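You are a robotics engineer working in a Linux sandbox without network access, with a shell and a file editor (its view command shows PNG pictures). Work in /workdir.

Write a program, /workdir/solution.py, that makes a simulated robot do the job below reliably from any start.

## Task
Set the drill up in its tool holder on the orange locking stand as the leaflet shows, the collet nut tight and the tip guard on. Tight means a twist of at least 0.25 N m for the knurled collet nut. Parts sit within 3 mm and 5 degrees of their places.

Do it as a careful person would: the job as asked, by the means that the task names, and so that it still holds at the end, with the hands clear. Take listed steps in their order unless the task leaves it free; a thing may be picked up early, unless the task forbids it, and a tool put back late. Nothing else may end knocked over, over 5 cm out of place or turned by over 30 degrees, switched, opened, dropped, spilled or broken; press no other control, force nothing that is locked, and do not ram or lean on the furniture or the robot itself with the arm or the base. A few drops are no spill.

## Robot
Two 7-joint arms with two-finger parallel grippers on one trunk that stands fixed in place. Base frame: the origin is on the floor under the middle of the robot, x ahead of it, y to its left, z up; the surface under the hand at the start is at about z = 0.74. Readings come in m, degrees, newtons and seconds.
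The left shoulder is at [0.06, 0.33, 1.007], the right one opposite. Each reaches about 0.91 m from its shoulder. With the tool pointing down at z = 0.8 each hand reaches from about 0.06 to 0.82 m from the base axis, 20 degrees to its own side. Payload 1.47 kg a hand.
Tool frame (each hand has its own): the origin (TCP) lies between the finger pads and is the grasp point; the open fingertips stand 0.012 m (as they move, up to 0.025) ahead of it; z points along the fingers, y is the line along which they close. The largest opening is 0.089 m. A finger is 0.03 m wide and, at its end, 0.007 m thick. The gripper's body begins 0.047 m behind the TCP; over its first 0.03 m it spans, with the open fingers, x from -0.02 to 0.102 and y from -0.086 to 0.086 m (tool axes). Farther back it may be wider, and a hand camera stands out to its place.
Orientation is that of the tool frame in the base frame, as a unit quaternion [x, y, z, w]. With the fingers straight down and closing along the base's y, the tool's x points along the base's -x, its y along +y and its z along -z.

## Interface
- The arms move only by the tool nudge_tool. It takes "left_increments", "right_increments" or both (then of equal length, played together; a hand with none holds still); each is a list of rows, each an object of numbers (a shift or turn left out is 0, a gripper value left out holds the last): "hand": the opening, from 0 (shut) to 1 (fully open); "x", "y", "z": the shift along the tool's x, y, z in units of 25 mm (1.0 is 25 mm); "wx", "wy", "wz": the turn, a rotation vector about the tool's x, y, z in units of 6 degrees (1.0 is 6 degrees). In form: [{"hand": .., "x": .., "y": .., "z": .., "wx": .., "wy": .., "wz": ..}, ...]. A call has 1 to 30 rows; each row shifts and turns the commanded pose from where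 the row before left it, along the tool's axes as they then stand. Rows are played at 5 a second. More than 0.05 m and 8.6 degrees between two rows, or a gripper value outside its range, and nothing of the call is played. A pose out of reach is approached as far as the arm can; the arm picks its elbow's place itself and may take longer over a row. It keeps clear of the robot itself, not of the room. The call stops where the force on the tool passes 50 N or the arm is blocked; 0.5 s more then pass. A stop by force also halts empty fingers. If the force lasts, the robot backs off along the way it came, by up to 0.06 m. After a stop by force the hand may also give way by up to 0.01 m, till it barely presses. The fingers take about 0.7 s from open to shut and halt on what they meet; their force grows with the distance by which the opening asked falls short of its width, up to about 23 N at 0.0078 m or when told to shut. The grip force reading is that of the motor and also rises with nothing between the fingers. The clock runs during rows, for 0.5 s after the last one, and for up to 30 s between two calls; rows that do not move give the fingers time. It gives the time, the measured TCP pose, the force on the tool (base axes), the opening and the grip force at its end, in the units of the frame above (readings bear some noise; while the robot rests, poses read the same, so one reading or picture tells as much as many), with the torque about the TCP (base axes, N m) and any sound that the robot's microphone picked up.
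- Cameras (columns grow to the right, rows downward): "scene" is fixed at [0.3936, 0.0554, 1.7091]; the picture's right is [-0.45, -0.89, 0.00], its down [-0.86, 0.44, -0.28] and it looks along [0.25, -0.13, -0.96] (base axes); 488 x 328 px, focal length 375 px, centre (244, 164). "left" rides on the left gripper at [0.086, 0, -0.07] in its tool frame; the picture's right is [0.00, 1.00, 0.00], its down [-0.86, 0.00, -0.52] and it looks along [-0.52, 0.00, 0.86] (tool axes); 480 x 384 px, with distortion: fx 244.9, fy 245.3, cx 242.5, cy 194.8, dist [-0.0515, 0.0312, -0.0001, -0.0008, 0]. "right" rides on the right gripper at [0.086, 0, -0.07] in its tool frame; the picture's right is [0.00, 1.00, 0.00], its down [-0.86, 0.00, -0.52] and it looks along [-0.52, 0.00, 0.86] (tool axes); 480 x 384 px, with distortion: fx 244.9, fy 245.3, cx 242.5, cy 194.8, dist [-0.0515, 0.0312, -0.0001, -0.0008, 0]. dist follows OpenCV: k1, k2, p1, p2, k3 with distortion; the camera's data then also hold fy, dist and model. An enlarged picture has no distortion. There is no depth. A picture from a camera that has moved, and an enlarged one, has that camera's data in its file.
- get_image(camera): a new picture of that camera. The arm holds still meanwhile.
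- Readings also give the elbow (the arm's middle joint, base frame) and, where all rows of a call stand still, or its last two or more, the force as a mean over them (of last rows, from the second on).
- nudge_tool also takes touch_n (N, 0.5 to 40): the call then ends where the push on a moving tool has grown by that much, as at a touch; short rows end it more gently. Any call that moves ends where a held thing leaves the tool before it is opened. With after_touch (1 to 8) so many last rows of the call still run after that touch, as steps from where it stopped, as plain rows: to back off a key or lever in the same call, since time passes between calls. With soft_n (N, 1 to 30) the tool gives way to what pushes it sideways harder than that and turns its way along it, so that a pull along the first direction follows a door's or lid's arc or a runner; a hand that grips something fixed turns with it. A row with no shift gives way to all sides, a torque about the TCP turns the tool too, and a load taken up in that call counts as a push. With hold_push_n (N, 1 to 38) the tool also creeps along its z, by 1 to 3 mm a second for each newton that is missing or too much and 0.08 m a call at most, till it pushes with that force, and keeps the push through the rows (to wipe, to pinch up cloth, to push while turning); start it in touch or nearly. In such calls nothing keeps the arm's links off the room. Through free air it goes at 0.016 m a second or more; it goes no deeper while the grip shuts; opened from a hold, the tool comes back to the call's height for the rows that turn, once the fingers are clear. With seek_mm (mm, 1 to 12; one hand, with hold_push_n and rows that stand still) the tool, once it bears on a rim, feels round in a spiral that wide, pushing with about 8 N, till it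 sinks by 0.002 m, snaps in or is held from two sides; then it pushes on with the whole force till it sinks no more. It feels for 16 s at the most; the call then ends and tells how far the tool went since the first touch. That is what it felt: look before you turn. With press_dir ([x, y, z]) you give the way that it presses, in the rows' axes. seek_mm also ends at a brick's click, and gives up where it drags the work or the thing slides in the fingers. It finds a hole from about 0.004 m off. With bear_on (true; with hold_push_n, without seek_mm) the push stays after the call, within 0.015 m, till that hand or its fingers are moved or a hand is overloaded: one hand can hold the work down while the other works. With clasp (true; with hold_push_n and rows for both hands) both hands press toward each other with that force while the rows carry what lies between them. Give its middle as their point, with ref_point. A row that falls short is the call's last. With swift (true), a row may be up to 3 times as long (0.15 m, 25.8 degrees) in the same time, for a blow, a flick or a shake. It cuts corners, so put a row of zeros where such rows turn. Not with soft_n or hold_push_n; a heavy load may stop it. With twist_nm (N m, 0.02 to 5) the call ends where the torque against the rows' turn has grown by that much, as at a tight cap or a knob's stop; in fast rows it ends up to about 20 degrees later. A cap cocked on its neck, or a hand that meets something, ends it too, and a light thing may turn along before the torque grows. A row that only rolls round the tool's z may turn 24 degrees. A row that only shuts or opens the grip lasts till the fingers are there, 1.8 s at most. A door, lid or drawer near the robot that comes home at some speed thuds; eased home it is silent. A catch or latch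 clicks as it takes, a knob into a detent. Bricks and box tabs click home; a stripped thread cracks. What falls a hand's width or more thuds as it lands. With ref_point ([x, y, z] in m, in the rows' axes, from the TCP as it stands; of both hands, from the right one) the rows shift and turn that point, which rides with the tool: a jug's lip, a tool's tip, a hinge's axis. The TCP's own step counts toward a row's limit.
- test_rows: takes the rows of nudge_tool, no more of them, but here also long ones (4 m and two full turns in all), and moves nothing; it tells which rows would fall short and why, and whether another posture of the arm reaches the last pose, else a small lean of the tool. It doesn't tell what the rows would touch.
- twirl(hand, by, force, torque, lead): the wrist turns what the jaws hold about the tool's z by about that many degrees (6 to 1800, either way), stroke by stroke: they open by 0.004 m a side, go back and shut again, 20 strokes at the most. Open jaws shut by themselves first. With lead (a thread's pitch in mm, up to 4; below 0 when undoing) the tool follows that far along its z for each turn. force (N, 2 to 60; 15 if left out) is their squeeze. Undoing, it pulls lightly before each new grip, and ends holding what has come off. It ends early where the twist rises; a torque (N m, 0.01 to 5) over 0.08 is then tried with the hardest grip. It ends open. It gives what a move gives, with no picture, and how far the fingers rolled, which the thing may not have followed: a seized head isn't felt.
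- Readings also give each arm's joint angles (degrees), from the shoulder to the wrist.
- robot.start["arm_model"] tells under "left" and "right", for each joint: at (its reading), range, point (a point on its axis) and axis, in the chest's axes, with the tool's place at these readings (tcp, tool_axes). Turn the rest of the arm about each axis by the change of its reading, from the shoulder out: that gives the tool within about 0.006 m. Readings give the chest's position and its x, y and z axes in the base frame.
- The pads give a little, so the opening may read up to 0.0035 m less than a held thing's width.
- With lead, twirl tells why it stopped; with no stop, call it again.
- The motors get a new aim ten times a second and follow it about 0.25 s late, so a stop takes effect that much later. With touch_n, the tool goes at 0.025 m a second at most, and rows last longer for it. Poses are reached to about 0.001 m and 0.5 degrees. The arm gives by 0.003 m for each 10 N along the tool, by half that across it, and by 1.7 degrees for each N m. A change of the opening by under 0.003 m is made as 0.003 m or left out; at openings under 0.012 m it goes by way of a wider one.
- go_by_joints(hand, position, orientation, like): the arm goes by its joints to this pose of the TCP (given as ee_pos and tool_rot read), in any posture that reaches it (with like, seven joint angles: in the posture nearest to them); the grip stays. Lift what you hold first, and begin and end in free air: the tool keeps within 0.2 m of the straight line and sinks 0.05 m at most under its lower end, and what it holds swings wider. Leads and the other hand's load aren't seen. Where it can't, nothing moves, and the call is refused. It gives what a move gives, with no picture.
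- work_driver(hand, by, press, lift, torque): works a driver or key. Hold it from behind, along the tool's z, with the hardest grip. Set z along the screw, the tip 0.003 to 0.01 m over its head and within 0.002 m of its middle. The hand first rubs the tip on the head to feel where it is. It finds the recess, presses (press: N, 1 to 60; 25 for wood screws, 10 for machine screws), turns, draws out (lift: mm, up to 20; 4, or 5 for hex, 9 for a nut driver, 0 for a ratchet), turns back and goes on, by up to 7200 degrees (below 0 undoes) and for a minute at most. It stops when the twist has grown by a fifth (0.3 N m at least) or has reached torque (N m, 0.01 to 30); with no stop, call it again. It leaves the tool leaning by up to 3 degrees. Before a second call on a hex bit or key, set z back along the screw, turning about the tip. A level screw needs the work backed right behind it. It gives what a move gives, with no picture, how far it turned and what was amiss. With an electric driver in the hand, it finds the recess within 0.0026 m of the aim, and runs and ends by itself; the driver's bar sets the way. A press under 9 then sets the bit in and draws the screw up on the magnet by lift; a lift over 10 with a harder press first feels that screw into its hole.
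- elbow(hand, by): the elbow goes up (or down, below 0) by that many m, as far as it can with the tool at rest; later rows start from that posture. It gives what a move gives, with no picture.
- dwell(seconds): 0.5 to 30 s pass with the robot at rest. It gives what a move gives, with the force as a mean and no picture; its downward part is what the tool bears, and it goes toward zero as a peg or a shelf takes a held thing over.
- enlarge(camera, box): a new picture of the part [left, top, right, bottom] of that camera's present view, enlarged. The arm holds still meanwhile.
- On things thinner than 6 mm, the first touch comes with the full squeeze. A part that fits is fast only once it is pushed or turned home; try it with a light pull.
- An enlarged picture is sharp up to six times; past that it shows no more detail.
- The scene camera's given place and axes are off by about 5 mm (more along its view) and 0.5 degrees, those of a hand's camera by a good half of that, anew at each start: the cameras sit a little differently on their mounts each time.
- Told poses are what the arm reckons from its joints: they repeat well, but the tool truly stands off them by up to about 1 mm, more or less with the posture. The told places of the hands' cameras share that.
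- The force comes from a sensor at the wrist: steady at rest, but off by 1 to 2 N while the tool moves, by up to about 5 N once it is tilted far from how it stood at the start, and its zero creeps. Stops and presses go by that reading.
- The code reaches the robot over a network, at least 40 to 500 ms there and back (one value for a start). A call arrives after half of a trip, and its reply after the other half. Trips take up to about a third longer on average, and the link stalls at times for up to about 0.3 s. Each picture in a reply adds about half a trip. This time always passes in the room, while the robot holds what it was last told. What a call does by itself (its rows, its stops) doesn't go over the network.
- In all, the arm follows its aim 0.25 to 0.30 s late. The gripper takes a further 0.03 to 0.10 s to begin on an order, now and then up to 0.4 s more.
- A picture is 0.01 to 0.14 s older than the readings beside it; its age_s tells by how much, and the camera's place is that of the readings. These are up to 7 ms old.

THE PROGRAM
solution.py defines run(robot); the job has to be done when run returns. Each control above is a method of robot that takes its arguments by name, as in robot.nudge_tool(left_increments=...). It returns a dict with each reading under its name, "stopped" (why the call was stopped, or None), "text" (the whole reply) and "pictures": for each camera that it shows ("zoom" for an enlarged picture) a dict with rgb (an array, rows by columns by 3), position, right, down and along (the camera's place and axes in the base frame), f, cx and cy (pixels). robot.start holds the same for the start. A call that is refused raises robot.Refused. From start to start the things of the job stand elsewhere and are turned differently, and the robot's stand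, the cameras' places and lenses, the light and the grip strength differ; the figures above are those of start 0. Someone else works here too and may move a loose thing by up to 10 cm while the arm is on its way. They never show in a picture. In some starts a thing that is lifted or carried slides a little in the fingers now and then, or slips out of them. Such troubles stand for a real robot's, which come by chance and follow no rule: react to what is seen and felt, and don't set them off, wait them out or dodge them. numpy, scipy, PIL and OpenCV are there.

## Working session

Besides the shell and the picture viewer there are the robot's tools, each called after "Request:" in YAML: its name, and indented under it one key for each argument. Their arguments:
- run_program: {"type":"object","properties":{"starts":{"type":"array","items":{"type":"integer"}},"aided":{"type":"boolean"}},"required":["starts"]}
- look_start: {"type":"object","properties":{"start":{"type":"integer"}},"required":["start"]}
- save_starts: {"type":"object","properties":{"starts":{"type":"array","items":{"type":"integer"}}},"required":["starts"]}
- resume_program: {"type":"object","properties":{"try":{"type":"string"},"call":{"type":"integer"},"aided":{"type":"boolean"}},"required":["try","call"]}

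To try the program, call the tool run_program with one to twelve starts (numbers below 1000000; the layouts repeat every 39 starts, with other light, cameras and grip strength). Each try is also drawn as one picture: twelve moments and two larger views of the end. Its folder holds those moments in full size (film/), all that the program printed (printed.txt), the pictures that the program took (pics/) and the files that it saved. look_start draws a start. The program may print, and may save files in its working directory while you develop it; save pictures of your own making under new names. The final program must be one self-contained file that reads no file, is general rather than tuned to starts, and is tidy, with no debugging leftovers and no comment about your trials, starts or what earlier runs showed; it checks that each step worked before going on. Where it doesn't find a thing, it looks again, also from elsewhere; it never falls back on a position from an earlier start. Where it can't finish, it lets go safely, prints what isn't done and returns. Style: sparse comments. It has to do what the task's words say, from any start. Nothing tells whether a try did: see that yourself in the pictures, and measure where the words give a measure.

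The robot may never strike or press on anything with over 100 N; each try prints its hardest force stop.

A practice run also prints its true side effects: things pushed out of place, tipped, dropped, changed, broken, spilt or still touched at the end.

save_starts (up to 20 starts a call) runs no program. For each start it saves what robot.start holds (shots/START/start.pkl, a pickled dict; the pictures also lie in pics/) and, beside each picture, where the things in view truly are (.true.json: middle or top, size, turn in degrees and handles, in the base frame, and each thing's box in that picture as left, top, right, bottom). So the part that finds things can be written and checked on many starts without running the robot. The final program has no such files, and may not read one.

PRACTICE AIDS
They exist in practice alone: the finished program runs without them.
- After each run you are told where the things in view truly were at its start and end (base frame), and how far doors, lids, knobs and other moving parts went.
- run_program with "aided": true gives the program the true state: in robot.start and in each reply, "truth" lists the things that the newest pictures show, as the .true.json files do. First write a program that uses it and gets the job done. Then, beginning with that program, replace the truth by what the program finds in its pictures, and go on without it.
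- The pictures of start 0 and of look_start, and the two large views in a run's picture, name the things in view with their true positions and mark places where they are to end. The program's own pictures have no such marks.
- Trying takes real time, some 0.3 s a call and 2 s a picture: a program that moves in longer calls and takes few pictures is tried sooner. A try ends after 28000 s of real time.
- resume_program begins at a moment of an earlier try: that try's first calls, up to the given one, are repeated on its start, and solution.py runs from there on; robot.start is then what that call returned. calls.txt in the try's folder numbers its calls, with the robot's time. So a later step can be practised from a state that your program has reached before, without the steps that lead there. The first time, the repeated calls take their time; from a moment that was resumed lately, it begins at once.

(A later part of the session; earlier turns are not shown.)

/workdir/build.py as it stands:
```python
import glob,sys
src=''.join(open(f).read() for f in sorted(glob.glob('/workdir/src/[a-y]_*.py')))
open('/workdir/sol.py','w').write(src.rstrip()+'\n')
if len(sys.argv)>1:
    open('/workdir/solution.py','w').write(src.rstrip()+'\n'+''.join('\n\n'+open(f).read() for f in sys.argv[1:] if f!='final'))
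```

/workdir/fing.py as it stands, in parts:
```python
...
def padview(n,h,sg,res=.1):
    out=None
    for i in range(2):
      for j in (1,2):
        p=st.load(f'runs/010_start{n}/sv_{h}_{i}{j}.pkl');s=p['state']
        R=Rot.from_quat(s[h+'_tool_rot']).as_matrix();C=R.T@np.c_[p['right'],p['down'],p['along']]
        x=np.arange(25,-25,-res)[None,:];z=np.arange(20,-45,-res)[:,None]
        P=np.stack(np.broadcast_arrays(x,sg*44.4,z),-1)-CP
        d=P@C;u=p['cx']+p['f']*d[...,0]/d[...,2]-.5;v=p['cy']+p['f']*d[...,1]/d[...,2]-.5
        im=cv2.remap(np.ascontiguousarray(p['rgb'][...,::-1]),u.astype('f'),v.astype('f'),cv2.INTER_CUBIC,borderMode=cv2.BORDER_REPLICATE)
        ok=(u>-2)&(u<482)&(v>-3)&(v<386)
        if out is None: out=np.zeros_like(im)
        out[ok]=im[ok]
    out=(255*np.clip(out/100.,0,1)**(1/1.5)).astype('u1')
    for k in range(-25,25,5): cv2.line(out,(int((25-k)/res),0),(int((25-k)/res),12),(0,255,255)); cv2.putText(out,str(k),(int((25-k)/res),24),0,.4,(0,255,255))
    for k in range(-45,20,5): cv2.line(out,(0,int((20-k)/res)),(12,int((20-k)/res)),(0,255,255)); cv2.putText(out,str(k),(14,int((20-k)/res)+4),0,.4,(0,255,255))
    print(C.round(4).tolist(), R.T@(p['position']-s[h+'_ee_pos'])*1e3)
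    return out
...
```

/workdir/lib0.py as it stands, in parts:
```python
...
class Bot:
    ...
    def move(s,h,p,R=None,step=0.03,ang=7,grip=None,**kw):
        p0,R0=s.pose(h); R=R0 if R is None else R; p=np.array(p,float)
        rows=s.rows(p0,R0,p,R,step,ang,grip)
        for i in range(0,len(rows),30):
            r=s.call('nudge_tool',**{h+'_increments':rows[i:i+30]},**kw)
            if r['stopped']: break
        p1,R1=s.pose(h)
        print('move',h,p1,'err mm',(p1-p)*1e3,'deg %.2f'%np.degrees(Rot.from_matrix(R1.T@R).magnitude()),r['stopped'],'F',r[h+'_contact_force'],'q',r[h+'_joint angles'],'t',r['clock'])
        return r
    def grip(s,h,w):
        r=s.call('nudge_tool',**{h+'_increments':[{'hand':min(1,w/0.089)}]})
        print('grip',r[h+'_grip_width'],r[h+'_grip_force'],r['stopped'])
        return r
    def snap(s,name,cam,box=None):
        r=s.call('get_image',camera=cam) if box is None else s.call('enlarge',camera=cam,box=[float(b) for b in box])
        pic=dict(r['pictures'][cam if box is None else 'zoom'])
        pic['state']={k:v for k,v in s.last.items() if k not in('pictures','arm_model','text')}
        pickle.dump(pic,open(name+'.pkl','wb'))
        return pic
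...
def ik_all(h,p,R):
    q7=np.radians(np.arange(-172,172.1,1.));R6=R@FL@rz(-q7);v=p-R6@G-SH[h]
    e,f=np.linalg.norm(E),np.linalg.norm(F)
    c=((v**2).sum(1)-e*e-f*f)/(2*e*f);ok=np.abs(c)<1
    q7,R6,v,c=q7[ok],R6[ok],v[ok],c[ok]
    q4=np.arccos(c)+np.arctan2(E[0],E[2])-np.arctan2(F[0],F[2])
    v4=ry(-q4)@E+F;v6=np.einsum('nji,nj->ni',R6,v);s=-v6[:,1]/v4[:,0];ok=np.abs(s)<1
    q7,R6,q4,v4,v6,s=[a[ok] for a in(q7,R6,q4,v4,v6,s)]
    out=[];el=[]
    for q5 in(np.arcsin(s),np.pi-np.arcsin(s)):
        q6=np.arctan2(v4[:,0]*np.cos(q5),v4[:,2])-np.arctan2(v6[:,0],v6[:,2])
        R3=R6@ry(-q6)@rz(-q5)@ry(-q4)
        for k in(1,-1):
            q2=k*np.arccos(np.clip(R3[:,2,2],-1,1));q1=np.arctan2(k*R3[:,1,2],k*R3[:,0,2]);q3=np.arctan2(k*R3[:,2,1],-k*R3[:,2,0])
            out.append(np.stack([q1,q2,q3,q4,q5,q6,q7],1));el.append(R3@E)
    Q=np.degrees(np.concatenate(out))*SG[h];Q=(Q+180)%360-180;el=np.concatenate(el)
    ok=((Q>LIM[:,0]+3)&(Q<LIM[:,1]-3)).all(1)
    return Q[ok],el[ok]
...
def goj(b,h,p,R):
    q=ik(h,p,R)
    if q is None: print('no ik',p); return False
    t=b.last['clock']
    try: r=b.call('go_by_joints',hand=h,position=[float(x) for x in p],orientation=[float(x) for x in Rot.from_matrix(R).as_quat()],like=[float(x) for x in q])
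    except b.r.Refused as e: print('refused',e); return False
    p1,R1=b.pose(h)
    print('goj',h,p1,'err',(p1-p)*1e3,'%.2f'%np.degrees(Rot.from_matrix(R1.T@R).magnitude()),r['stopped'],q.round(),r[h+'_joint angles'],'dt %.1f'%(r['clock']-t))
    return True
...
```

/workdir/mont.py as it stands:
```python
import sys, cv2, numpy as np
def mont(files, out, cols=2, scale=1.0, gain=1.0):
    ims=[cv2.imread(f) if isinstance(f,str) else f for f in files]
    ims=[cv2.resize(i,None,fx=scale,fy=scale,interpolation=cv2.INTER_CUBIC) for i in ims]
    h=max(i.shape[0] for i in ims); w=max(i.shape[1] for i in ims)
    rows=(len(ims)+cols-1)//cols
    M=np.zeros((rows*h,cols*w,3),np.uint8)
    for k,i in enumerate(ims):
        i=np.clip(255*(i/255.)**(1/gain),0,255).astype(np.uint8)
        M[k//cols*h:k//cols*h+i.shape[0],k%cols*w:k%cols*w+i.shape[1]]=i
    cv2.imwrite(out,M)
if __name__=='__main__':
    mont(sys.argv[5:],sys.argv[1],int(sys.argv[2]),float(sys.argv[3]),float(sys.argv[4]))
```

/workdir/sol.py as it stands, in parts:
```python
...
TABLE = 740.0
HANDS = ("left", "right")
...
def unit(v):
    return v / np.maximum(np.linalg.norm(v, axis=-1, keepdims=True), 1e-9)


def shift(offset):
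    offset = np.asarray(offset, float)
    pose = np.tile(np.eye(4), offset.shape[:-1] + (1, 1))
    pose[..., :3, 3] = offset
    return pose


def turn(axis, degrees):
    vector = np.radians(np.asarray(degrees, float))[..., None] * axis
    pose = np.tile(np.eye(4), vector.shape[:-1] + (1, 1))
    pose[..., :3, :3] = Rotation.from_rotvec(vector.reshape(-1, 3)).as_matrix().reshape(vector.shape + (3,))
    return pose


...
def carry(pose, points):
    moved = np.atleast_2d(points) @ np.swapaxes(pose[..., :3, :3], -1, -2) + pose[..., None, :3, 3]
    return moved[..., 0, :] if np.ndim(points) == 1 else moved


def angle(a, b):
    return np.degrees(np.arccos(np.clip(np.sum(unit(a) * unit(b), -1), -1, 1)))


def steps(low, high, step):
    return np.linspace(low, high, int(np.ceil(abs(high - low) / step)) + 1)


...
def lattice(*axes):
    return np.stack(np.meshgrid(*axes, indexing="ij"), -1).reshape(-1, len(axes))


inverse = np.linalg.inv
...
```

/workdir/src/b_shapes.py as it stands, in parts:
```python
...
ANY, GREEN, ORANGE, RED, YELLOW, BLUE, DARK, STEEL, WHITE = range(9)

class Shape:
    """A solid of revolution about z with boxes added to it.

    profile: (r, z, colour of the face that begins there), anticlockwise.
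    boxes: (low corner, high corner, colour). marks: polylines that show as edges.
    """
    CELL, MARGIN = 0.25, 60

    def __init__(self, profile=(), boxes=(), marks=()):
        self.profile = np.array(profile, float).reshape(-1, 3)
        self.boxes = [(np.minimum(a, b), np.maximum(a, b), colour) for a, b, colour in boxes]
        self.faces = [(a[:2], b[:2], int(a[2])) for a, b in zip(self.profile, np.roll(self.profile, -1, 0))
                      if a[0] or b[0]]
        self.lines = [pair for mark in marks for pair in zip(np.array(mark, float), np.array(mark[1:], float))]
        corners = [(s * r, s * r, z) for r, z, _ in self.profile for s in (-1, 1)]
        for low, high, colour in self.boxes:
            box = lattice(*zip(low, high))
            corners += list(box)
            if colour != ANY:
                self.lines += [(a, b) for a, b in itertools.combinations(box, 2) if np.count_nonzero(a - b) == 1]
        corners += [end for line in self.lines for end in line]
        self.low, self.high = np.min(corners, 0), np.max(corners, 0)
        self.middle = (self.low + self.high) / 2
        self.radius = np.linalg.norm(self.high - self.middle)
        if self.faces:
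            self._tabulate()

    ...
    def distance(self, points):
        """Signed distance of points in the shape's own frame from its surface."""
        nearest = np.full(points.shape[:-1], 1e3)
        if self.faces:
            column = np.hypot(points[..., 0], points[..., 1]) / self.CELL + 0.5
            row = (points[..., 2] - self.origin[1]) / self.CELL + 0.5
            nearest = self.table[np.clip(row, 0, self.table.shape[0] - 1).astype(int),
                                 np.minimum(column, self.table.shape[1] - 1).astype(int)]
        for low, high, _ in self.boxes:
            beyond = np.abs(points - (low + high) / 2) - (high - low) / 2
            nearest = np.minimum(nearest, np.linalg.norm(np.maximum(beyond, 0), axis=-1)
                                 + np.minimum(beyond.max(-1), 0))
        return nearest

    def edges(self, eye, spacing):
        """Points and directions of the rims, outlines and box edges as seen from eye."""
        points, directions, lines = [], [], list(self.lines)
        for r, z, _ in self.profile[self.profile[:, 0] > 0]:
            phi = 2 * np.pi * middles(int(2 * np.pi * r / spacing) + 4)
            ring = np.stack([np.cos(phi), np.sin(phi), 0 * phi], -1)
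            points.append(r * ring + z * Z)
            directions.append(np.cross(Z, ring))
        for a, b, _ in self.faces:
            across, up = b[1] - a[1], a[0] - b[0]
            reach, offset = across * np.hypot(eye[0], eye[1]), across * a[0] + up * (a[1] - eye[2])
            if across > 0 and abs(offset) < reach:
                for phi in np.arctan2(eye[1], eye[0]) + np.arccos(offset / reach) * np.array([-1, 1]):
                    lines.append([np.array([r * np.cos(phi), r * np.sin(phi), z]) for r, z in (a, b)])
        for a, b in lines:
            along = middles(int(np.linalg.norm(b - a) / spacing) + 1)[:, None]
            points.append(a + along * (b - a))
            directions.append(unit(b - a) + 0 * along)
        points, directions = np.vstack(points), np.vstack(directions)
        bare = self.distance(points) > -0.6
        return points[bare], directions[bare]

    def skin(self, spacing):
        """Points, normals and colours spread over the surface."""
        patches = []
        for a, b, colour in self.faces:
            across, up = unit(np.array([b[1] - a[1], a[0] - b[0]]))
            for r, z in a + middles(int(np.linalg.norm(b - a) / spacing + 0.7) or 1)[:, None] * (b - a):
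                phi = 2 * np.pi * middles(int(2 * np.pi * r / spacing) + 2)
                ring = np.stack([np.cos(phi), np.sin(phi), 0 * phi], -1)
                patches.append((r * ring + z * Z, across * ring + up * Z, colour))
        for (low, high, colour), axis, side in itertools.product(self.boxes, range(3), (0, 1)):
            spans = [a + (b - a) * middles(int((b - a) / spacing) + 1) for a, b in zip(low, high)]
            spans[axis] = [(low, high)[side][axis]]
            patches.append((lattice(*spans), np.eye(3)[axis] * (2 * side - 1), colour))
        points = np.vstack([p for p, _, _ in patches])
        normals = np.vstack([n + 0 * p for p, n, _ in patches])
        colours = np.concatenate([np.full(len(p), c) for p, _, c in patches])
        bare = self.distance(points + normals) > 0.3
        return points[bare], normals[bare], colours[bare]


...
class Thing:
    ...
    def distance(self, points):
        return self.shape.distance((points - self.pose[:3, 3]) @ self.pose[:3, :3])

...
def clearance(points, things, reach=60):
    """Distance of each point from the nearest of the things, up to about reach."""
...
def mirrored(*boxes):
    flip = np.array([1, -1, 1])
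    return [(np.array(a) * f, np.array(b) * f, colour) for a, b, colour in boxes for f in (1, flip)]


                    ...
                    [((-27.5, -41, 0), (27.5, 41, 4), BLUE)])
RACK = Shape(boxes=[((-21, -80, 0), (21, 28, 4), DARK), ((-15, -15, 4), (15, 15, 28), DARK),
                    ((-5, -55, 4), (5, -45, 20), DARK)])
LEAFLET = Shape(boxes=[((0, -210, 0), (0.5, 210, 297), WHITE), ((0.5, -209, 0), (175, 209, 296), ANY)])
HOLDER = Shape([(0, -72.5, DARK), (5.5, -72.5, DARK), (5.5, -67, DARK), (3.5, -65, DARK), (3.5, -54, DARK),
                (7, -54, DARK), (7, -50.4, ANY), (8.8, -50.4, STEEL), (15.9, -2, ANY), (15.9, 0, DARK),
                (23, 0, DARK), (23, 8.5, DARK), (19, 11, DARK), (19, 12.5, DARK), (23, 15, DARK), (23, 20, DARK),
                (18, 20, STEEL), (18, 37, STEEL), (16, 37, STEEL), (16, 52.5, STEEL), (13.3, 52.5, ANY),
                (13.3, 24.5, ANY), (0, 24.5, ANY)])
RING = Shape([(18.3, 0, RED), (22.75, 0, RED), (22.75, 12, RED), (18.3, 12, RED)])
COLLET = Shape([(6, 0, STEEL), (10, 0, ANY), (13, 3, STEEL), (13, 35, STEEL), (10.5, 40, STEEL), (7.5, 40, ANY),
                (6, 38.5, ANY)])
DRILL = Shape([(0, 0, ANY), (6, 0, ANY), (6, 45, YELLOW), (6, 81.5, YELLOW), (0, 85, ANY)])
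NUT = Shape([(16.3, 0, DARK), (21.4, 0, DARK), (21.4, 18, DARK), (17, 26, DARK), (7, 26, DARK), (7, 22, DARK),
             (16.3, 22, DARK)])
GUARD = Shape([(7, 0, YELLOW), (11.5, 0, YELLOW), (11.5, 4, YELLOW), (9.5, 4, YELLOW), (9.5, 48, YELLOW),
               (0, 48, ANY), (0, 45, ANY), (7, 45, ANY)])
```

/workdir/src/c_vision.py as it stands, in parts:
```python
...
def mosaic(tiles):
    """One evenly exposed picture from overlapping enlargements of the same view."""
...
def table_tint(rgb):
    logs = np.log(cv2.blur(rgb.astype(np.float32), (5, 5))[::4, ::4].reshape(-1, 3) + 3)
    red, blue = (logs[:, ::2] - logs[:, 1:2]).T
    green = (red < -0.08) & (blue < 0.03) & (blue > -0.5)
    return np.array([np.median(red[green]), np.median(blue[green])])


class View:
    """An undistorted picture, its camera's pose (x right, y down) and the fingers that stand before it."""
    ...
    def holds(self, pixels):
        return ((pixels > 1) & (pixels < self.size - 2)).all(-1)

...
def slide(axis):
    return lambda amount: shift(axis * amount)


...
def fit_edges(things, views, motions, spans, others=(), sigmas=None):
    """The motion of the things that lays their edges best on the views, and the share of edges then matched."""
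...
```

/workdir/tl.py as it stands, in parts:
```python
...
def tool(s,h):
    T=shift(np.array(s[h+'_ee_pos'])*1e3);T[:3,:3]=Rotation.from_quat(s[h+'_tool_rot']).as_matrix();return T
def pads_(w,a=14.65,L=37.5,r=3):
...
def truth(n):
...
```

```bash
cd /workdir && python3 - <<'EOF'
s=open('src/b_shapes.py').read()
s=s.replace('''    """A solid of revolution about z with boxes added to it.

    profile: (r, z, colour of the face that begins there), anticlockwise.
    boxes: (low corner, high corner, colour). marks: polylines that show as edges.
    """''','''    """A solid of revolution about z, with boxes added to it and cut out of it.

    profile: (r, z, colour of the face that begins there), anticlockwise.
    boxes, cuts: (corner, opposite corner, colour). marks: polylines that show as edges.
    """''')
s=s.replace("def __init__(self, profile=(), boxes=(), marks=()):","def __init__(self, profile=(), boxes=(), cuts=(), marks=()):")
s=s.replace("""        self.boxes = [(np.minimum(a, b), np.maximum(a, b), colour) for a, b, colour in boxes]
""","""        self.boxes, self.cuts = ([(np.minimum(a, b), np.maximum(a, b), colour) for a, b, colour in listed]
                                 for listed in (boxes, cuts))
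""")
s=s.replace("""        for low, high, _ in self.boxes:
            beyond = np.abs(points - (low + high) / 2) - (high - low) / 2
            nearest = np.minimum(nearest, np.linalg.norm(np.maximum(beyond, 0), axis=-1)
                                 + np.minimum(beyond.max(-1), 0))
        return nearest
""","""        for low, high, _ in self.cuts:
            nearest = np.maximum(nearest, -box_distance(points, low, high))
        for low, high, _ in self.boxes:
            nearest = np.minimum(nearest, box_distance(points, low, high))
        return nearest
""")
s=s.replace("""        bare = self.distance(points) > -0.6
""","""        bare = np.abs(self.distance(points)) < 0.6 if self.faces or self.boxes else slice(None)
""")
s=s.replace("""        bare = self.distance(points + normals) > 0.3
""","""        bare = np.abs(self.distance(points + normals) - 1) < 0.7
""")
s=s.replace('''class Shape:''','''def box_distance(points, low, high):
    x, y, z = np.moveaxis(np.abs(points - (low + high) / 2) - (high - low) / 2, -1, 0)
    outside = np.sqrt(np.maximum(x, 0) ** 2 + np.maximum(y, 0) ** 2 + np.maximum(z, 0) ** 2)
    return outside + np.minimum(np.maximum(np.maximum(x, y), z), 0)


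class Shape:''')
s=s.replace("""                (13.3, 24.5, ANY), (0, 24.5, ANY)])""","""                (13.3, 24.5, ANY), (0, 24.5, ANY)],
               cuts=mirrored(((-8, 18, -1), (8, 30, 21), ANY)),
               marks=[[(x, 18 * s, z), (x, 21.5 * s, z), (x, 21.5 * s, end)]
                      for x in (-8, 8) for s in (-1, 1) for z, end in ((0, 8.5), (20, 15))])""")
s=s.replace("""RACK = Shape(boxes=[((-21, -80, 0), (21, 28, 4), DARK), ((-15, -15, 4), (15, 15, 28), DARK),
                    ((-5, -55, 4), (5, -45, 20), DARK)])""","""RACK = Shape([(0, 0, ANY), (1, 0, ANY), (0, 1, ANY)][:0],
             [((-22, -80, 0), (22, 25, 4), DARK), ((-15, -15, 4), (15, 15, 28), DARK),
              ((-5, -55, 4), (5, -45, 20), DARK)])""".replace("[(0, 0, ANY), (1, 0, ANY), (0, 1, ANY)][:0],\n             [","boxes=[").replace("\n              ((-5","\n                    ((-5"))
s+='''@dataclass(eq=False)
class Part:
    name: str
    shape: Shape
    seat: float       # height of its origin over the table once it is in place
    width: float
    band: tuple       # the stretch of its axis where the pads can hold it
    push: float       # N
    fall: float = 0   # how far it may slide home by its own weight


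PARTS = (Part("tool holder", HOLDER, 79.5, 46, (0, 20), 8),
         Part("marking ring", RING, 98, 45.5, (0, 12), 5, fall=2),
         Part("collet", COLLET, 104, 26, (3, 35), 5, fall=8),
         Part("drill", DRILL, 104, 12, (0, 80), 5),
         Part("collet nut", NUT, 128, 42.6, (0, 18), 4),
         Part("tip guard", GUARD, 148, 19, (5, 48), 4))
NUT_TRAVEL, NUT_LEAD, NUT_TORQUE = 6, 1.5, 0.4


'''
open('src/b_shapes.py','w').write(s)
EOF
cat > src/d_arm.py <<'EOF'
# ---------------------------------------------------------------- the arms

FULL_OPENING = 88.8
DOWNWARD = turn(X, 180)
UPPER_ARM, FOREARM, WRIST = np.array([[52.5, 0, 293], [-77.5, 0, 342.5], [-76, 0, 246.8]])
FLANGE = np.diag([-1.0, -1, 1])


def fingertip(opening):
    """How far the fingertips stand ahead of the TCP."""
    return np.sqrt(55 ** 2 - (opening / 2 - 9) ** 2) - 30


def pad_outlines(opening):
    phi = np.radians([0, 30, 60, 90])
    corner = np.c_[11.65 + 3 * np.cos(phi), 15.75 + 3 * np.sin(phi)]
    rim = np.vstack([corner, corner[::-1] * [-1, 1], -corner, corner[::-1] * [1, -1], corner[:1]])
    return Shape(marks=[[(x, side * opening / 2, fingertip(opening) - 18.75 + z) for x, z in rim] for side in (-1, 1)])


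def fingers(opening):
    y, z = opening / 2 + 0.3, fingertip(opening)
    return Shape(boxes=mirrored(((-15.5, y, z - 39), (15.5, y + 7, z), DARK),
                                ((-8.5, y, z - 46), (8.5, y + 13.5, z - 9), DARK),
                                ((-15, y, z - 60), (15, y + 17, z - 40), DARK)))


def hand_spheres(opening):
    """Rows of x, y, z, radius that fill the gripper and its camera, in the tool frame."""
    y, z = opening / 2, fingertip(opening)
    corner = [0] + [np.interp(opening, (12, 46, 89), values) for values in ((53, 66, 80), (-43, -46, -60))] + [10]
    side = np.vstack([lattice(steps(-11.7, 11.7, 4), [y + 3.5], [z - 3.3, z - 7.5], [3.5]),
                      lattice([-12, 12], [y + 3.5], steps(z - 13, z - 36, 6), [3.5]),
                      lattice([-2.5, 2.5], [y + 7], steps(z - 15, z - 39, 6), [7]),
                      lattice([-8, 0, 8], [y + 9], [z - 46], [9]),
                      np.linspace([0, y + 14, z - 48, 10], corner, 4),
                      np.linspace(corner, [0, 45, -95, 12], 5)[1:],
                      lattice([-4, 14], [8, 24, 38], [-63], [19]),
                      [(0, 24, -95, 35), (0, 14, -125, 43)]])
    return np.vstack([side, side * [1, -1, 1, 1], [(-42, 0, -95, 23), (-42, 0, -110, 23), (94, 0, -82, 25)],
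                      np.linspace([40, 0, -119, 11], [80, 0, -92, 11], 5),
                      lattice([0], [0], steps(-160, -280, 30), [46])])


def about_z(radians):
    c, s, zero = np.cos(radians), np.sin(radians), np.zeros_like(radians)
    return np.stack([c, -s, zero, s, c, zero, zero, zero, zero + 1], -1).reshape(np.shape(radians) + (3, 3))


def about_y(radians):
    c, s, zero = np.cos(radians), np.sin(radians), np.zeros_like(radians)
    return np.stack([c, zero, s, zero, zero + 1, zero, -s, zero, c], -1).reshape(np.shape(radians) + (3, 3))


class Kinematics:
    def __init__(self, hand, start):
        self.side = 1 if hand == "left" else -1
        self.shoulder = 1000 * np.array(start["chest position"]) + (60, 330 * self.side, 0)
        self.signs = np.array([-self.side, 1] * 3 + [-self.side])
        self.limits = np.array([(-175, 175), (-116, 118), (-175, 175), (35, 181), (-175, 175), (-95, 178), (-175, 175)])

    def forward(self, joints):
        """Tool poses for rows of joint angles, and spheres that fill the links."""
        q = np.radians(np.atleast_2d(joints) * self.signs).T
        upper = about_z(q[0]) @ about_y(q[1]) @ about_z(q[2])
        lower = upper @ about_y(q[3])
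        last = lower @ about_z(q[4]) @ about_y(q[5])
        elbow = self.shoulder + upper @ UPPER_ARM
        wrist = elbow + lower @ FOREARM
        tools = shift(wrist + last @ WRIST)
        tools[:, :3, :3] = last @ about_z(q[6]) @ FLANGE
        links = np.concatenate([np.linspace(elbow, wrist, 8), [(self.shoulder + elbow) / 2]]).swapaxes(0, 1)
        return tools, np.concatenate([links, np.full(links.shape[:2] + (1,), 62)], -1)

    def postures(self, tool):
        """All postures that reach a tool pose, swept over the last joint, and their elbows' heights."""
        q7 = np.radians(np.arange(-168, 169, 1.5))
        last = tool[:3, :3] @ FLANGE @ about_z(-q7)
        reach = tool[:3, 3] - last @ WRIST - self.shoulder
        a, b = np.linalg.norm(UPPER_ARM), np.linalg.norm(FOREARM)
        bend = (np.sum(reach ** 2, 1) - a * a - b * b) / (2 * a * b)
        q4 = np.arccos(bend.clip(-1, 1)) + np.arctan2(*UPPER_ARM[::2]) - np.arctan2(*FOREARM[::2])
        inner, outer = about_y(-q4) @ UPPER_ARM + FOREARM, np.einsum("nji,nj->ni", last, reach)
        valid = (abs(bend) < 1) & (abs(outer[:, 1]) < abs(inner[:, 0]))
        q7, q4, last, inner, outer = (np.concatenate([v[valid]] * 4) for v in (q7, q4, last, inner, outer))
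        q5, half = np.arcsin(-outer[:, 1] / inner[:, 0]), valid.sum()
        q5[2 * half:] = np.pi - q5[2 * half:]
        q6 = np.arctan2(inner[:, 0] * np.cos(q5), inner[:, 2]) - np.arctan2(outer[:, 0], outer[:, 2])
        upper = last @ about_y(-q6) @ about_z(-q5) @ about_y(-q4)
        k = np.repeat([1, -1, 1, -1], half)
        q1, q3 = np.arctan2(k * upper[:, 1, 2], k * upper[:, 0, 2]), np.arctan2(k * upper[:, 2, 1], -k * upper[:, 2, 0])
        q = np.degrees(np.c_[q1, k * np.arccos(upper[:, 2, 2].clip(-1, 1)), q3, q4, q5, q6, q7]) * self.signs
        q = (q + 180) % 360 - 180
        free = ((q > self.limits[:, 0] + 5) & (q < self.limits[:, 1] - 5)).all(1)
        return q[free], (upper @ UPPER_ARM)[free, 2]

    def easiest(self, tool):
        """The most relaxed posture for a tool pose and its cost."""
        q, height = self.postures(tool)
        if not len(q):
            return None, np.inf
        strain = (((q[:, 2] / 70) ** 2 + (q[:, 4] / 120) ** 2 + (q[:, 0] / 150) ** 2 + (q[:, 6] / 150) ** 2
                   + (np.maximum(0, abs(q[:, 6]) - 140) / 20) ** 2 + (np.maximum(0, 60 - q[:, 3]) / 15) ** 2)
                  + (300 - height) / 300)
        return q[np.argmin(strain)], strain.min()

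    def nearest(self, tool, like, within=45):
        q, _ = self.postures(tool)
        if not len(q):
            return None
        q = q[np.argmin(np.sum((q - like) ** 2, 1))]
        return q if np.abs(q - like).max() < within else None


class Trouble(Exception):
    """A step did not go as planned."""


class Dropped(Trouble):
    pass


class Arm:
    """One arm with its gripper and camera, and what it holds."""

    def __init__(self, robot, hand, readings):
        self.robot, self.hand, self.readings = robot, hand, readings
        self.kinematics = Kinematics(hand, robot.start)
        self.lens = carry(inverse(self.pose), 1000 * np.array(robot.start["pictures"][hand]["position"]))
        self.camera = robot.start["pictures"][hand]
        self.camera_axes = self.pose[:3, :3].T @ np.c_[self.camera["right"], self.camera["down"], self.camera["along"]]
        self.tint = None
        self.part, self.held = None, None

    def read(self, name):
        return np.array(self.readings[f"{self.hand}_{name}"], float)

    @property
    def pose(self):
        pose = shift(1000 * self.read("ee_pos"))
        pose[:3, :3] = Rotation.from_quat(self.read("tool_rot")).as_matrix()
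        return pose

    @property
    def joints(self):
        return self.read("joint angles")

    @property
    def opening(self):
        return 1000 * float(self.read("grip_width"))

    @property
    def load(self):
        return Thing(self.part.shape, self.pose @ self.held)

    def call(self, control, **arguments):
        reply = getattr(self.robot, control)(**arguments)
        self.readings.update(reply)
        if self.part and self.opening < self.part.width - 6:
            part, self.part = self.part, None
            raise Dropped(f"the {part.name} left the fingers")
        return reply

    def nudge(self, rows, **options):
        return self.call("nudge_tool", **{f"{self.hand}_increments": rows}, **options)

    def grip(self, opening):
        if opening == 0 or abs(opening - self.opening) > 1:
            self.nudge([{"hand": min(1.0, opening / FULL_OPENING)}])

    def line(self, goal, pace=20, **options):
        """Moves the tool straight to a pose; tells why it stopped short, if it did."""
        offset = inverse(self.pose) @ goal
        twist = Rotation.from_matrix(offset[:3, :3]).as_rotvec(degrees=True)
        count = min(30, 1 + int(max(np.linalg.norm(offset[:3, 3]) / pace, np.linalg.norm(twist) / 5)))
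        axes = Rotation.from_rotvec(np.arange(count)[:, None] * twist / count, degrees=True)
        rows = [dict(zip(("x", "y", "z", "wx", "wy", "wz"), map(float, [*move, *(twist / count / 6)])))
                for move in axes.inv().apply(offset[:3, 3] / count / 25)]
        return self.nudge(rows, **options)["stopped"]

    def miss(self, goal):
        offset = inverse(self.pose) @ goal
        return np.linalg.norm(offset[:3, 3]) + 50 * Rotation.from_matrix(offset[:3, :3]).magnitude()

    def reach(self, goal, pace=20, tolerance=4, **options):
        for _ in range(4):
            stopped = self.line(goal, pace, **options)
            if stopped:
                raise Trouble(f"the {self.hand} hand was stopped: {stopped}")
            if self.miss(goal) < tolerance:
                return
        if self.miss(goal) > max(tolerance, 2.5):
            raise Trouble(f"the {self.hand} hand fell short")

    def go(self, joints):
        """Follows the straight line between two postures, in pieces so that it is kept closely."""
        pieces = 1 + int(np.max(np.abs(joints - self.joints) / [50, 50, 50, 50, 70, 70, 120]))
        postures = np.linspace(self.joints, joints, pieces + 1)[1:]
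        for posture, tool in zip(postures, self.kinematics.forward(postures)[0]):
            reply = self.call("go_by_joints", hand=self.hand, position=(tool[:3, 3] / 1000).tolist(),
                              orientation=Rotation.from_matrix(tool[:3, :3]).as_quat().tolist(), like=posture.tolist())
            if reply["stopped"]:
                raise Trouble(f"the {self.hand} arm was stopped: {reply['stopped']}")

    def picture(self, boxes):
        self.call("dwell", seconds=0.5)
        return mosaic([self.robot.enlarge(camera=self.hand, box=[float(b) for b in box])["pictures"]["zoom"]
                       for box in boxes])

    def view(self, picture):
        camera = shift(carry(self.pose, self.lens))
        axes = np.c_[picture["right"], picture["down"], picture["along"]]
        camera[:3, :3] = Rotation.from_matrix(axes).as_matrix()
        return View(picture, camera, self.tint, [Thing(fingers(self.opening), self.pose)])

    def look_at(self, points, margin=15):
        """An enlarged view that takes in the points."""
        local = (carry(inverse(self.pose), points) - self.lens) @ self.camera_axes
        depth = np.maximum(local[:, 2:], 20)
        pixels = (self.camera["cx"], self.camera["cy"]) + self.camera["f"] * local[:, :2] / depth
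        size = np.array(self.camera["rgb"].shape[1::-1], float)
        low, high = np.clip([pixels.min(0), pixels.max(0)], 0, size)
        half = size / 2 * np.clip(np.max((high - low + 2 * margin * self.camera["f"] / depth.mean()) / size), 1 / 6, 1)
        middle = np.clip((low + high) / 2, half, size - half)
        return self.view(self.picture([[*(middle - half), *(middle + half)]]))

    def look_round(self):
        """A sharp view of all before the hand. With open fingers in it, it also calibrates the camera."""
        picture = self.picture([[80 + 155 * i, 4 + 122 * j, 245 + 155 * i, 136 + 122 * j]
                                for j in range(3) for i in range(2)])
        if self.tint is None:
            self.tint = table_tint(picture["rgb"])
            view = self.view(picture)
            view.blockers = []
            motion, matched = fit_edges([Thing(pad_outlines(self.opening), self.pose)], [view],
                                        [slide(axis) for axis in self.pose[:3, :3].T], [10, 10, 12])
            if matched > 0.4:
                self.lens = self.lens - motion[:3, 3] @ self.pose[:3, :3]
        return self.view(picture)


EOF
cat > src/e_plan.py <<'EOF'
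# ---------------------------------------------------------------- planning

BACK_OFF = 60
SPINS = turn(Z, np.arange(0, 360, 10))


@dataclass
class Grasp:
    cost: float
    tool: np.ndarray   # in the part's frame


@dataclass
class Station:
    """Where a hand takes or leaves a part."""
    cost: float
    tool: np.ndarray
    joints: np.ndarray
    opening: float
    fall: float = 0


def grasps(part):
    """Ways of holding a part across its axis, the surest first."""
    low, high = part.band
    axis = steps(low, high, 0.5)[:, None] * Z
    leans = {sign * lean for lean in (0, 8, 16, 25, 35, 45, 60, 70, 80, 90, 105, 120, 135) for sign in (1, -1)}
    found = []
    for lean, height, (bite, aside) in itertools.product(sorted(leans), np.arange(low + 2, high + 8, 3 + high // 60),
                                                         ((8, 0), (8, 7), (4.5, 0), (14, 0))):
        if abs(lean) < 45 and bite != 8 or abs(lean) in (0, 70, 80, 90, 105) and aside:
            continue
        pads = shift(height * Z) @ turn(Y, -lean) @ DOWNWARD @ shift([np.sign(lean) * aside, 0, bite])
        x, _, z = carry(inverse(pads), axis).T
        touching = axis[(abs(x) < 13) & (z < -1) & (z > -35), 2]
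        if len(touching) < 8:
            continue
        cost = 0.35 * max(0, min(high - low - 3, 22) - np.ptp(touching)) + aside / 10 + (bite < 8) * 2
        if part.shape is HOLDER:
            cost += abs(lean - 65) / 20 + touching.min() / 3
        else:
            cost += abs(lean) / 20 + abs(touching.mean() - part.shape.middle[2]) / 15
        found.append(Grasp(cost, pads @ shift(-fingertip(part.width) * Z)))
    return sorted(found, key=lambda grasp: grasp.cost)


def room(tools, spheres, things, floor=1.5):
    """The least gap between the things and the spheres at each tool pose; -1 where they come too low."""
    centres = carry(tools, spheres[:, :3])
    gaps = np.full(centres.shape[:-2], -1.0)
    high = (centres[..., 2] - spheres[:, 3]).min(-1) > TABLE + floor
    gaps[high] = (clearance(centres[high], things) - spheres[:, 3]).min(-1)
    return gaps


def crowding(gap):
    return np.where(gap > 0.7, 40 / (1 + np.clip(gap, 0.7, 10)) ** 2 - 40 / 121, np.inf)


def body(arm, joints, opening):
    """Spheres of an arm with its hand and load, for rows of joint angles."""
    tools, links = arm.kinematics.forward(joints)
    spheres = hand_spheres(opening)
    if arm.part:
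        skin = carry(arm.held, arm.part.shape.skin(7)[0])
        spheres = np.vstack([spheres, np.c_[skin, np.ones(len(skin))]])
    radii = np.broadcast_to(spheres[:, 3:], (len(tools), len(spheres), 1))
    return np.concatenate([np.concatenate([carry(tools, spheres[:, :3]), radii], -1), links], 1)


def body_gap(spheres, things, other=None):
    """The least gap of such spheres from the things, the table and another arm's spheres."""
    gaps = np.minimum(clearance(spheres[..., :3], things, 80), spheres[..., 2] - TABLE) - spheres[..., 3]
    gaps = gaps.min(-1)
    if other is not None:
        ours, theirs = spheres[:, spheres[0, :, 3] > 8, None], other[other[:, 3] > 8]
        apart = np.linalg.norm(ours[..., :3] - theirs[:, :3], axis=-1) - ours[..., 3] - theirs[:, 3]
        gaps = np.minimum(gaps, apart.min((1, 2)) - 10)
    return gaps


def stations(arms, part, poses, held, others, rise, falls=(0,), bound=np.inf):
    """For each arm the best of the part's poses at which it can take or leave it, held thus."""
    tools = poses @ inverse(held)
    tools = tools[(tools[:, 2, 2] < 0.05) & (tools[:, 2, 3] - fingertip(part.width) * -tools[:, 2, 2] > TABLE)]
    options = []
    for fall in falls if len(tools) else ():
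        raised = shift(fall * Z) @ tools
        shut = room(shift(np.array([0, 12, 30, 55])[:, None, None] * Z) @ raised, hand_spheres(part.width), others)
        raised, shut = raised[shut.min(0) > 0.7], shut.min(0)[shut.min(0) > 0.7]
        retreat = shift(-np.array([0, 8, 20, 38, BACK_OFF])[:, None, None] * Z)
        for opening in (part.width + 12, part.width + 6) if len(raised) else ():
            spheres = hand_spheres(opening)
            own = clearance(carry(retreat[:, 0], spheres[:, :3]), [Thing(part.shape, held)]) - spheres[:, 3]
            gaps = np.minimum(room(raised @ retreat, spheres, others).min(0), shut)
            costs = crowding(gaps) + crowding(own.min()) + fall / 8
            options += [(cost, tool, opening, fall) for cost, tool in zip(costs, raised) if cost < bound]
    options.sort(key=lambda option: option[0])
    best = {}
    for arm in arms:
        limit, tried = bound, set()
        for cost, tool, opening, fall in options:
            if cost >= limit:
                break
            if tool[:3, :3].tobytes() in tried:
                continue
            tried.add(tool[:3, :3].tobytes())
            joints, strain = arm.kinematics.easiest(tool)
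            if cost + strain < limit and all(arm.kinematics.nearest(pose, joints) is not None
                                             for pose in (shift(rise * Z) @ tool, tool @ shift(-BACK_OFF * Z))):
                if body_gap(arm.kinematics.forward(joints)[1], others)[0] > 10:
                    limit, best[arm] = cost + strain, Station(cost + strain, tool, joints, opening, fall)
    return best


@dataclass
class Plan:
    cost: float
    arm: Arm
    pick: Station


def plan_move(arms, part, thing, targets, others, rise, falls=(0,), banned=()):
    """The best way for one hand to take the part and bring it to one of the target poses."""
    best = None
    groups = SPINS[:, None] if part.shape is HOLDER else [SPINS]
    for grasp in grasps(part):
        held = inverse(grasp.tool)
        for spins in groups:
            bound = (best.cost if best else 60) - grasp.cost - 1
            if bound < 1:
                return best
            poses = [pose for pose in thing.pose @ spins
                     if not any(angle((pose @ grasp.tool)[:3, :3].T, old[:3, :3].T).max() < 12 for old in banned)]
            picks = stations(arms, part, np.reshape(poses, (-1, 4, 4)), held, others, 40, bound=bound)
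            if not picks:
                continue
            bound += 1 - min(pick.cost for pick in picks.values())
            for arm, place in stations(picks, part, targets @ spins[0], held, others, rise, falls, bound).items():
                cost = grasp.cost + picks[arm].cost + place.cost
                if best is None or cost < best.cost:
                    best = Plan(cost, arm, picks[arm])
    return best


def route(arm, goal, things, other, homes):
    """Postures that lead to the goal posture clear of everything, the shortest way first."""
    def above(joints, height):
        tool = arm.kinematics.forward(joints)[0][0]
        inward = unit((arm.kinematics.shoulder - tool[:3, 3]) * [1, 1, 0])
        ups = (arm.kinematics.nearest(shift(height * (Z + share * inward)) @ tool, joints, 60) for share in (0, 0.5, 1))
        return [up for up in ups if up is not None][:1]

    def gap(first, last):
        postures = np.linspace(first, last, 3 + int(np.abs(last - first).max() / 2))
        gaps = body_gap(body(arm, postures, arm.opening), things, other)
        return gaps.min() - min(25, gaps[0] - 1.5, gaps[-1] - 1.5)

    start, ways = arm.joints, []
    for middle in [[]] + [[home] for home in homes]:
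        for first, last in ((0, 0), (0, 90), (90, 0), (90, 90), (180, 180)):
            way = (above(start, first) if first else []) + middle + (above(goal, last) if last else []) + [goal]
            ways.append((min(map(gap, [start] + way, way)), way))
            if ways[-1][0] >= 0:
                yield way
    slack, way = max(ways, key=lambda option: option[0])
    if -12 < slack < 0:
        yield way


EOF
python3 build.py
cat > t_plan.py <<'EOF'
from tl import *
class R: pass
LEAF={0:(867,-27,3.3)}
def world(n):
    tr=truth(n);r=R();r.start=load(f'shots/{n}/start.pkl');rd=dict(r.start)
    return tr,[Arm(r,h,rd) for h in HANDS]
key={'tool holder':'holder','marking ring':'ring','collet':'collet','drill':'bit','collet nut':'nut','tip guard':'guard'}
for n in map(int,sys.argv[1:]):
    tr,arms=world(n);out=f'{n}'
    for part in PARTS:
        t0=time.time();k=key[part.name];th=tr.pop(k)
        seat=tr['stand'].pose@shift(part.seat*Z)
        targets=seat@(turn(Z,[0,180]) if k=='holder' else SPINS)
        p=plan_move(arms,part,th,targets,list(tr.values()),{'holder':100,'ring':55}.get(k,70),falls=np.arange(0,part.fall+1,2))
        if p is None: out+=f'\n  {k} NONE {time.time()-t0:.1f}s'
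        else:
            T=p.pick.tool;H=inverse(th.pose)@T;tipp=carry(H,fingertip(part.width)*Z)
            out+=f'\n  {k:6s} {time.time()-t0:.1f}s cost {p.cost:.1f}/{p.pick.cost:.1f} {p.arm.hand[0]} lean {angle(H[:3,2],-Z)*np.sign(H[2,0]):.0f} tip z {tipp[2]:.1f} r {np.hypot(*tipp[:2]):.1f} yaw {np.degrees(np.arctan2(T[1,0],T[0,0])):.0f} ytilt {np.degrees(np.arcsin(T[2,1])):.0f} op {p.pick.opening-part.width:.0f} q {p.pick.joints.round().astype(int)}'
        tr[k]=Thing(part.shape,seat@shift(-6*Z*(k=='nut')))
    print(out,flush=True)
EOF
export OMP_NUM_THREADS=1 OPENBLAS_NUM_THREADS=1; (timeout 500 python3 t_plan.py 0 1 2 > v/o1.txt 2>&1 & timeout 500 python3 t_plan.py 3 7 9 > v/o2.txt 2>&1; wait); cat v/o1.txt v/o2.txt
```

```text
0
  holder 13.1s cost 8.7/2.6 r lean 80 tip z 15.6 r 7.9 yaw 176 ytilt 20 op 12 q [ -10   51   38   95  -27   28 -142]
  ring   2.2s cost 5.5/1.2 l lean 16 tip z 6.3 r 2.2 yaw -20 ytilt 0 op 12 q [14 61  2 62 -1 41 -4]
  collet 28.7s cost 9.7/1.2 l lean 0 tip z 24.0 r 0.0 yaw -40 ytilt 0 op 12 q [41 58  3 58 -3 64  4]
  bit    4.4s cost 4.4/0.9 r lean 16 tip z 50.3 r 2.2 yaw 20 ytilt 0 op 12 q [15 45  2 82 -1 37 -3]
  nut    0.2s cost 3.4/1.1 l lean 0 tip z 3.0 r 0.0 yaw -40 ytilt 0 op 12 q [37 48  4 80 -4 52  2]
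  guard  6.5s cost 3.8/0.8 l lean 8 tip z 8.1 r 1.1 yaw -40 ytilt 0 op 12 q [ 29  34   5 106  -3  32  -4]
1
  holder 12.4s cost 11.0/2.1 l lean 70 tip z 15.5 r 4.2 yaw -168 ytilt -20 op 12 q [ 15  25   2 125  67  10 141]
  ring   0.4s cost 3.8/0.8 l lean 0 tip z 3.0 r 0.0 yaw 20 ytilt 0 op 12 q [ -1  36  -3 101   2  43  15]
  collet 14.9s cost 9.2/1.0 l lean 0 tip z 24.0 r 0.0 yaw -10 ytilt 0 op 12 q [13 48  1 77 -1 55  4]
  bit    4.1s cost 4.0/0.9 r lean 8 tip z 50.1 r 1.1 yaw 20 ytilt 0 op 12 q [21 44  1 80 -2 48  3]
  nut    0.3s cost 2.8/0.7 l lean 0 tip z 3.0 r 0.0 yaw -30 ytilt 0 op 12 q [ 24  15   4 136  -2  29   0]
  guard  3.9s cost 3.3/0.7 l lean 0 tip z 8.0 r 0.0 yaw -50 ytilt 0 op 12 q [ 18  25   6 119  -5  36 -22]
2
  holder 9.4s cost 7.4/1.4 r lean 60 tip z 16.0 r 6.9 yaw -54 ytilt -10 op 12 q [14 55  6 72 32 56 56]
  ring   0.7s cost 3.6/0.5 l lean 0 tip z 3.0 r 0.0 yaw -20 ytilt 0 op 12 q [ 25   1   2 156   0  23   8]
  collet 24.6s cost 9.2/0.9 l lean 0 tip z 24.0 r 0.0 yaw -10 ytilt 0 op 12 q [13 42  1 87 -1 51  4]
  bit    1.7s cost 3.4/0.8 r lean 0 tip z 46.0 r 0.0 yaw 10 ytilt 0 op 12 q [ 8 33  3 98 -2 50  2]
  nut    0.4s cost 3.2/1.0 l lean 0 tip z 3.0 r 0.0 yaw -60 ytilt 0 op 12 q [49 40  6 94 -5 46 -3]
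  guard  3.6s cost 3.2/0.7 r lean 0 tip z 8.0 r 0.0 yaw 20 ytilt 0 op 12 q [ 14  24   2 120  -1  36  -3]
3
  holder 9.7s cost 6.7/1.0 l lean 70 tip z 14.3 r 7.5 yaw -87 ytilt -10 op 12 q [ 38  36   2 100 -29  53 -30]
  ring   0.6s cost 3.8/0.8 l lean 0 tip z 3.0 r 0.0 yaw 0 ytilt 0 op 12 q [ -2  33   1 107  -1  40   0]
  collet 29.4s cost 8.9/0.6 l lean 0 tip z 24.0 r 0.0 yaw -30 ytilt 0 op 12 q [ 22   6   3 144  -1  30  -4]
  bit    3.0s cost 3.8/0.9 r lean 8 tip z 50.1 r 1.1 yaw 20 ytilt 0 op 12 q [17 40  2 86 -1 45 -2]
  nut    1.6s cost 5.6/1.2 r lean 45 tip z 13.1 r 9.9 yaw 10 ytilt 0 op 12 q [ 6 59  3 83 -2 -7 -2]
  guard  6.3s cost 3.9/0.8 r lean 8 tip z 8.1 r 1.1 yaw 20 ytilt 0 op 12 q [ 19  37   3 102  -3  34   3]
7
  holder 17.3s cost 12.0/5.5 l lean 80 tip z 15.6 r 7.9 yaw -132 ytilt 20 op 6 q [ 39  48   7  77 -14  76 -81]
  ring   0.2s cost 3.4/0.5 l lean 0 tip z 3.0 r 0.0 yaw 0 ytilt 0 op 12 q [  2   7   0 148   0  25   2]
  collet 22.1s cost 8.9/0.7 l lean 0 tip z 24.0 r 0.0 yaw -40 ytilt 0 op 12 q [ 35  23   7 119  -4  38   4]
  bit    1.8s cost 3.5/0.9 r lean 0 tip z 50.0 r 0.0 yaw 20 ytilt 0 op 12 q [22 41  2 84 -1 56  4]
  nut    0.5s cost 4.0/1.1 l lean 8 tip z 6.1 r 1.1 yaw 10 ytilt 0 op 12 q [ 27  20  -3 131  -9  23  42]
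  guard  8.5s cost 5.3/1.3 r lean 25 tip z 11.7 r 3.4 yaw 20 ytilt 0 op 12 q [17 66  1 56  1 33 -3]
9
  holder 8.7s cost 7.9/1.0 l lean 80 tip z 15.6 r 7.9 yaw 11 ytilt 20 op 12 q [ 7 50  5 76 23 57  9]
  ring   0.5s cost 3.7/0.7 r lean 0 tip z 3.0 r 0.0 yaw 40 ytilt 0 op 12 q [ 33  19   5 130  -3  31   2]
  collet 18.9s cost 8.9/0.7 r lean 0 tip z 24.0 r 0.0 yaw 10 ytilt 0 op 12 q [  5  25   2 115  -2  40  -2]
  bit    2.3s cost 3.2/0.9 r lean 0 tip z 50.0 r 0.0 yaw 10 ytilt 0 op 12 q [ 4 41  1 84 -1 56 -4]
  nut    1.4s cost 4.8/1.5 r lean 16 tip z 6.3 r 2.2 yaw -0 ytilt 0 op 12 q [-5 65  1 53  1 45 -6]
  guard  3.5s cost 3.4/0.8 r lean 0 tip z 8.0 r 0.0 yaw 30 ytilt 0 op 12 q [ 30  35   3 102  -3  43   4]
```

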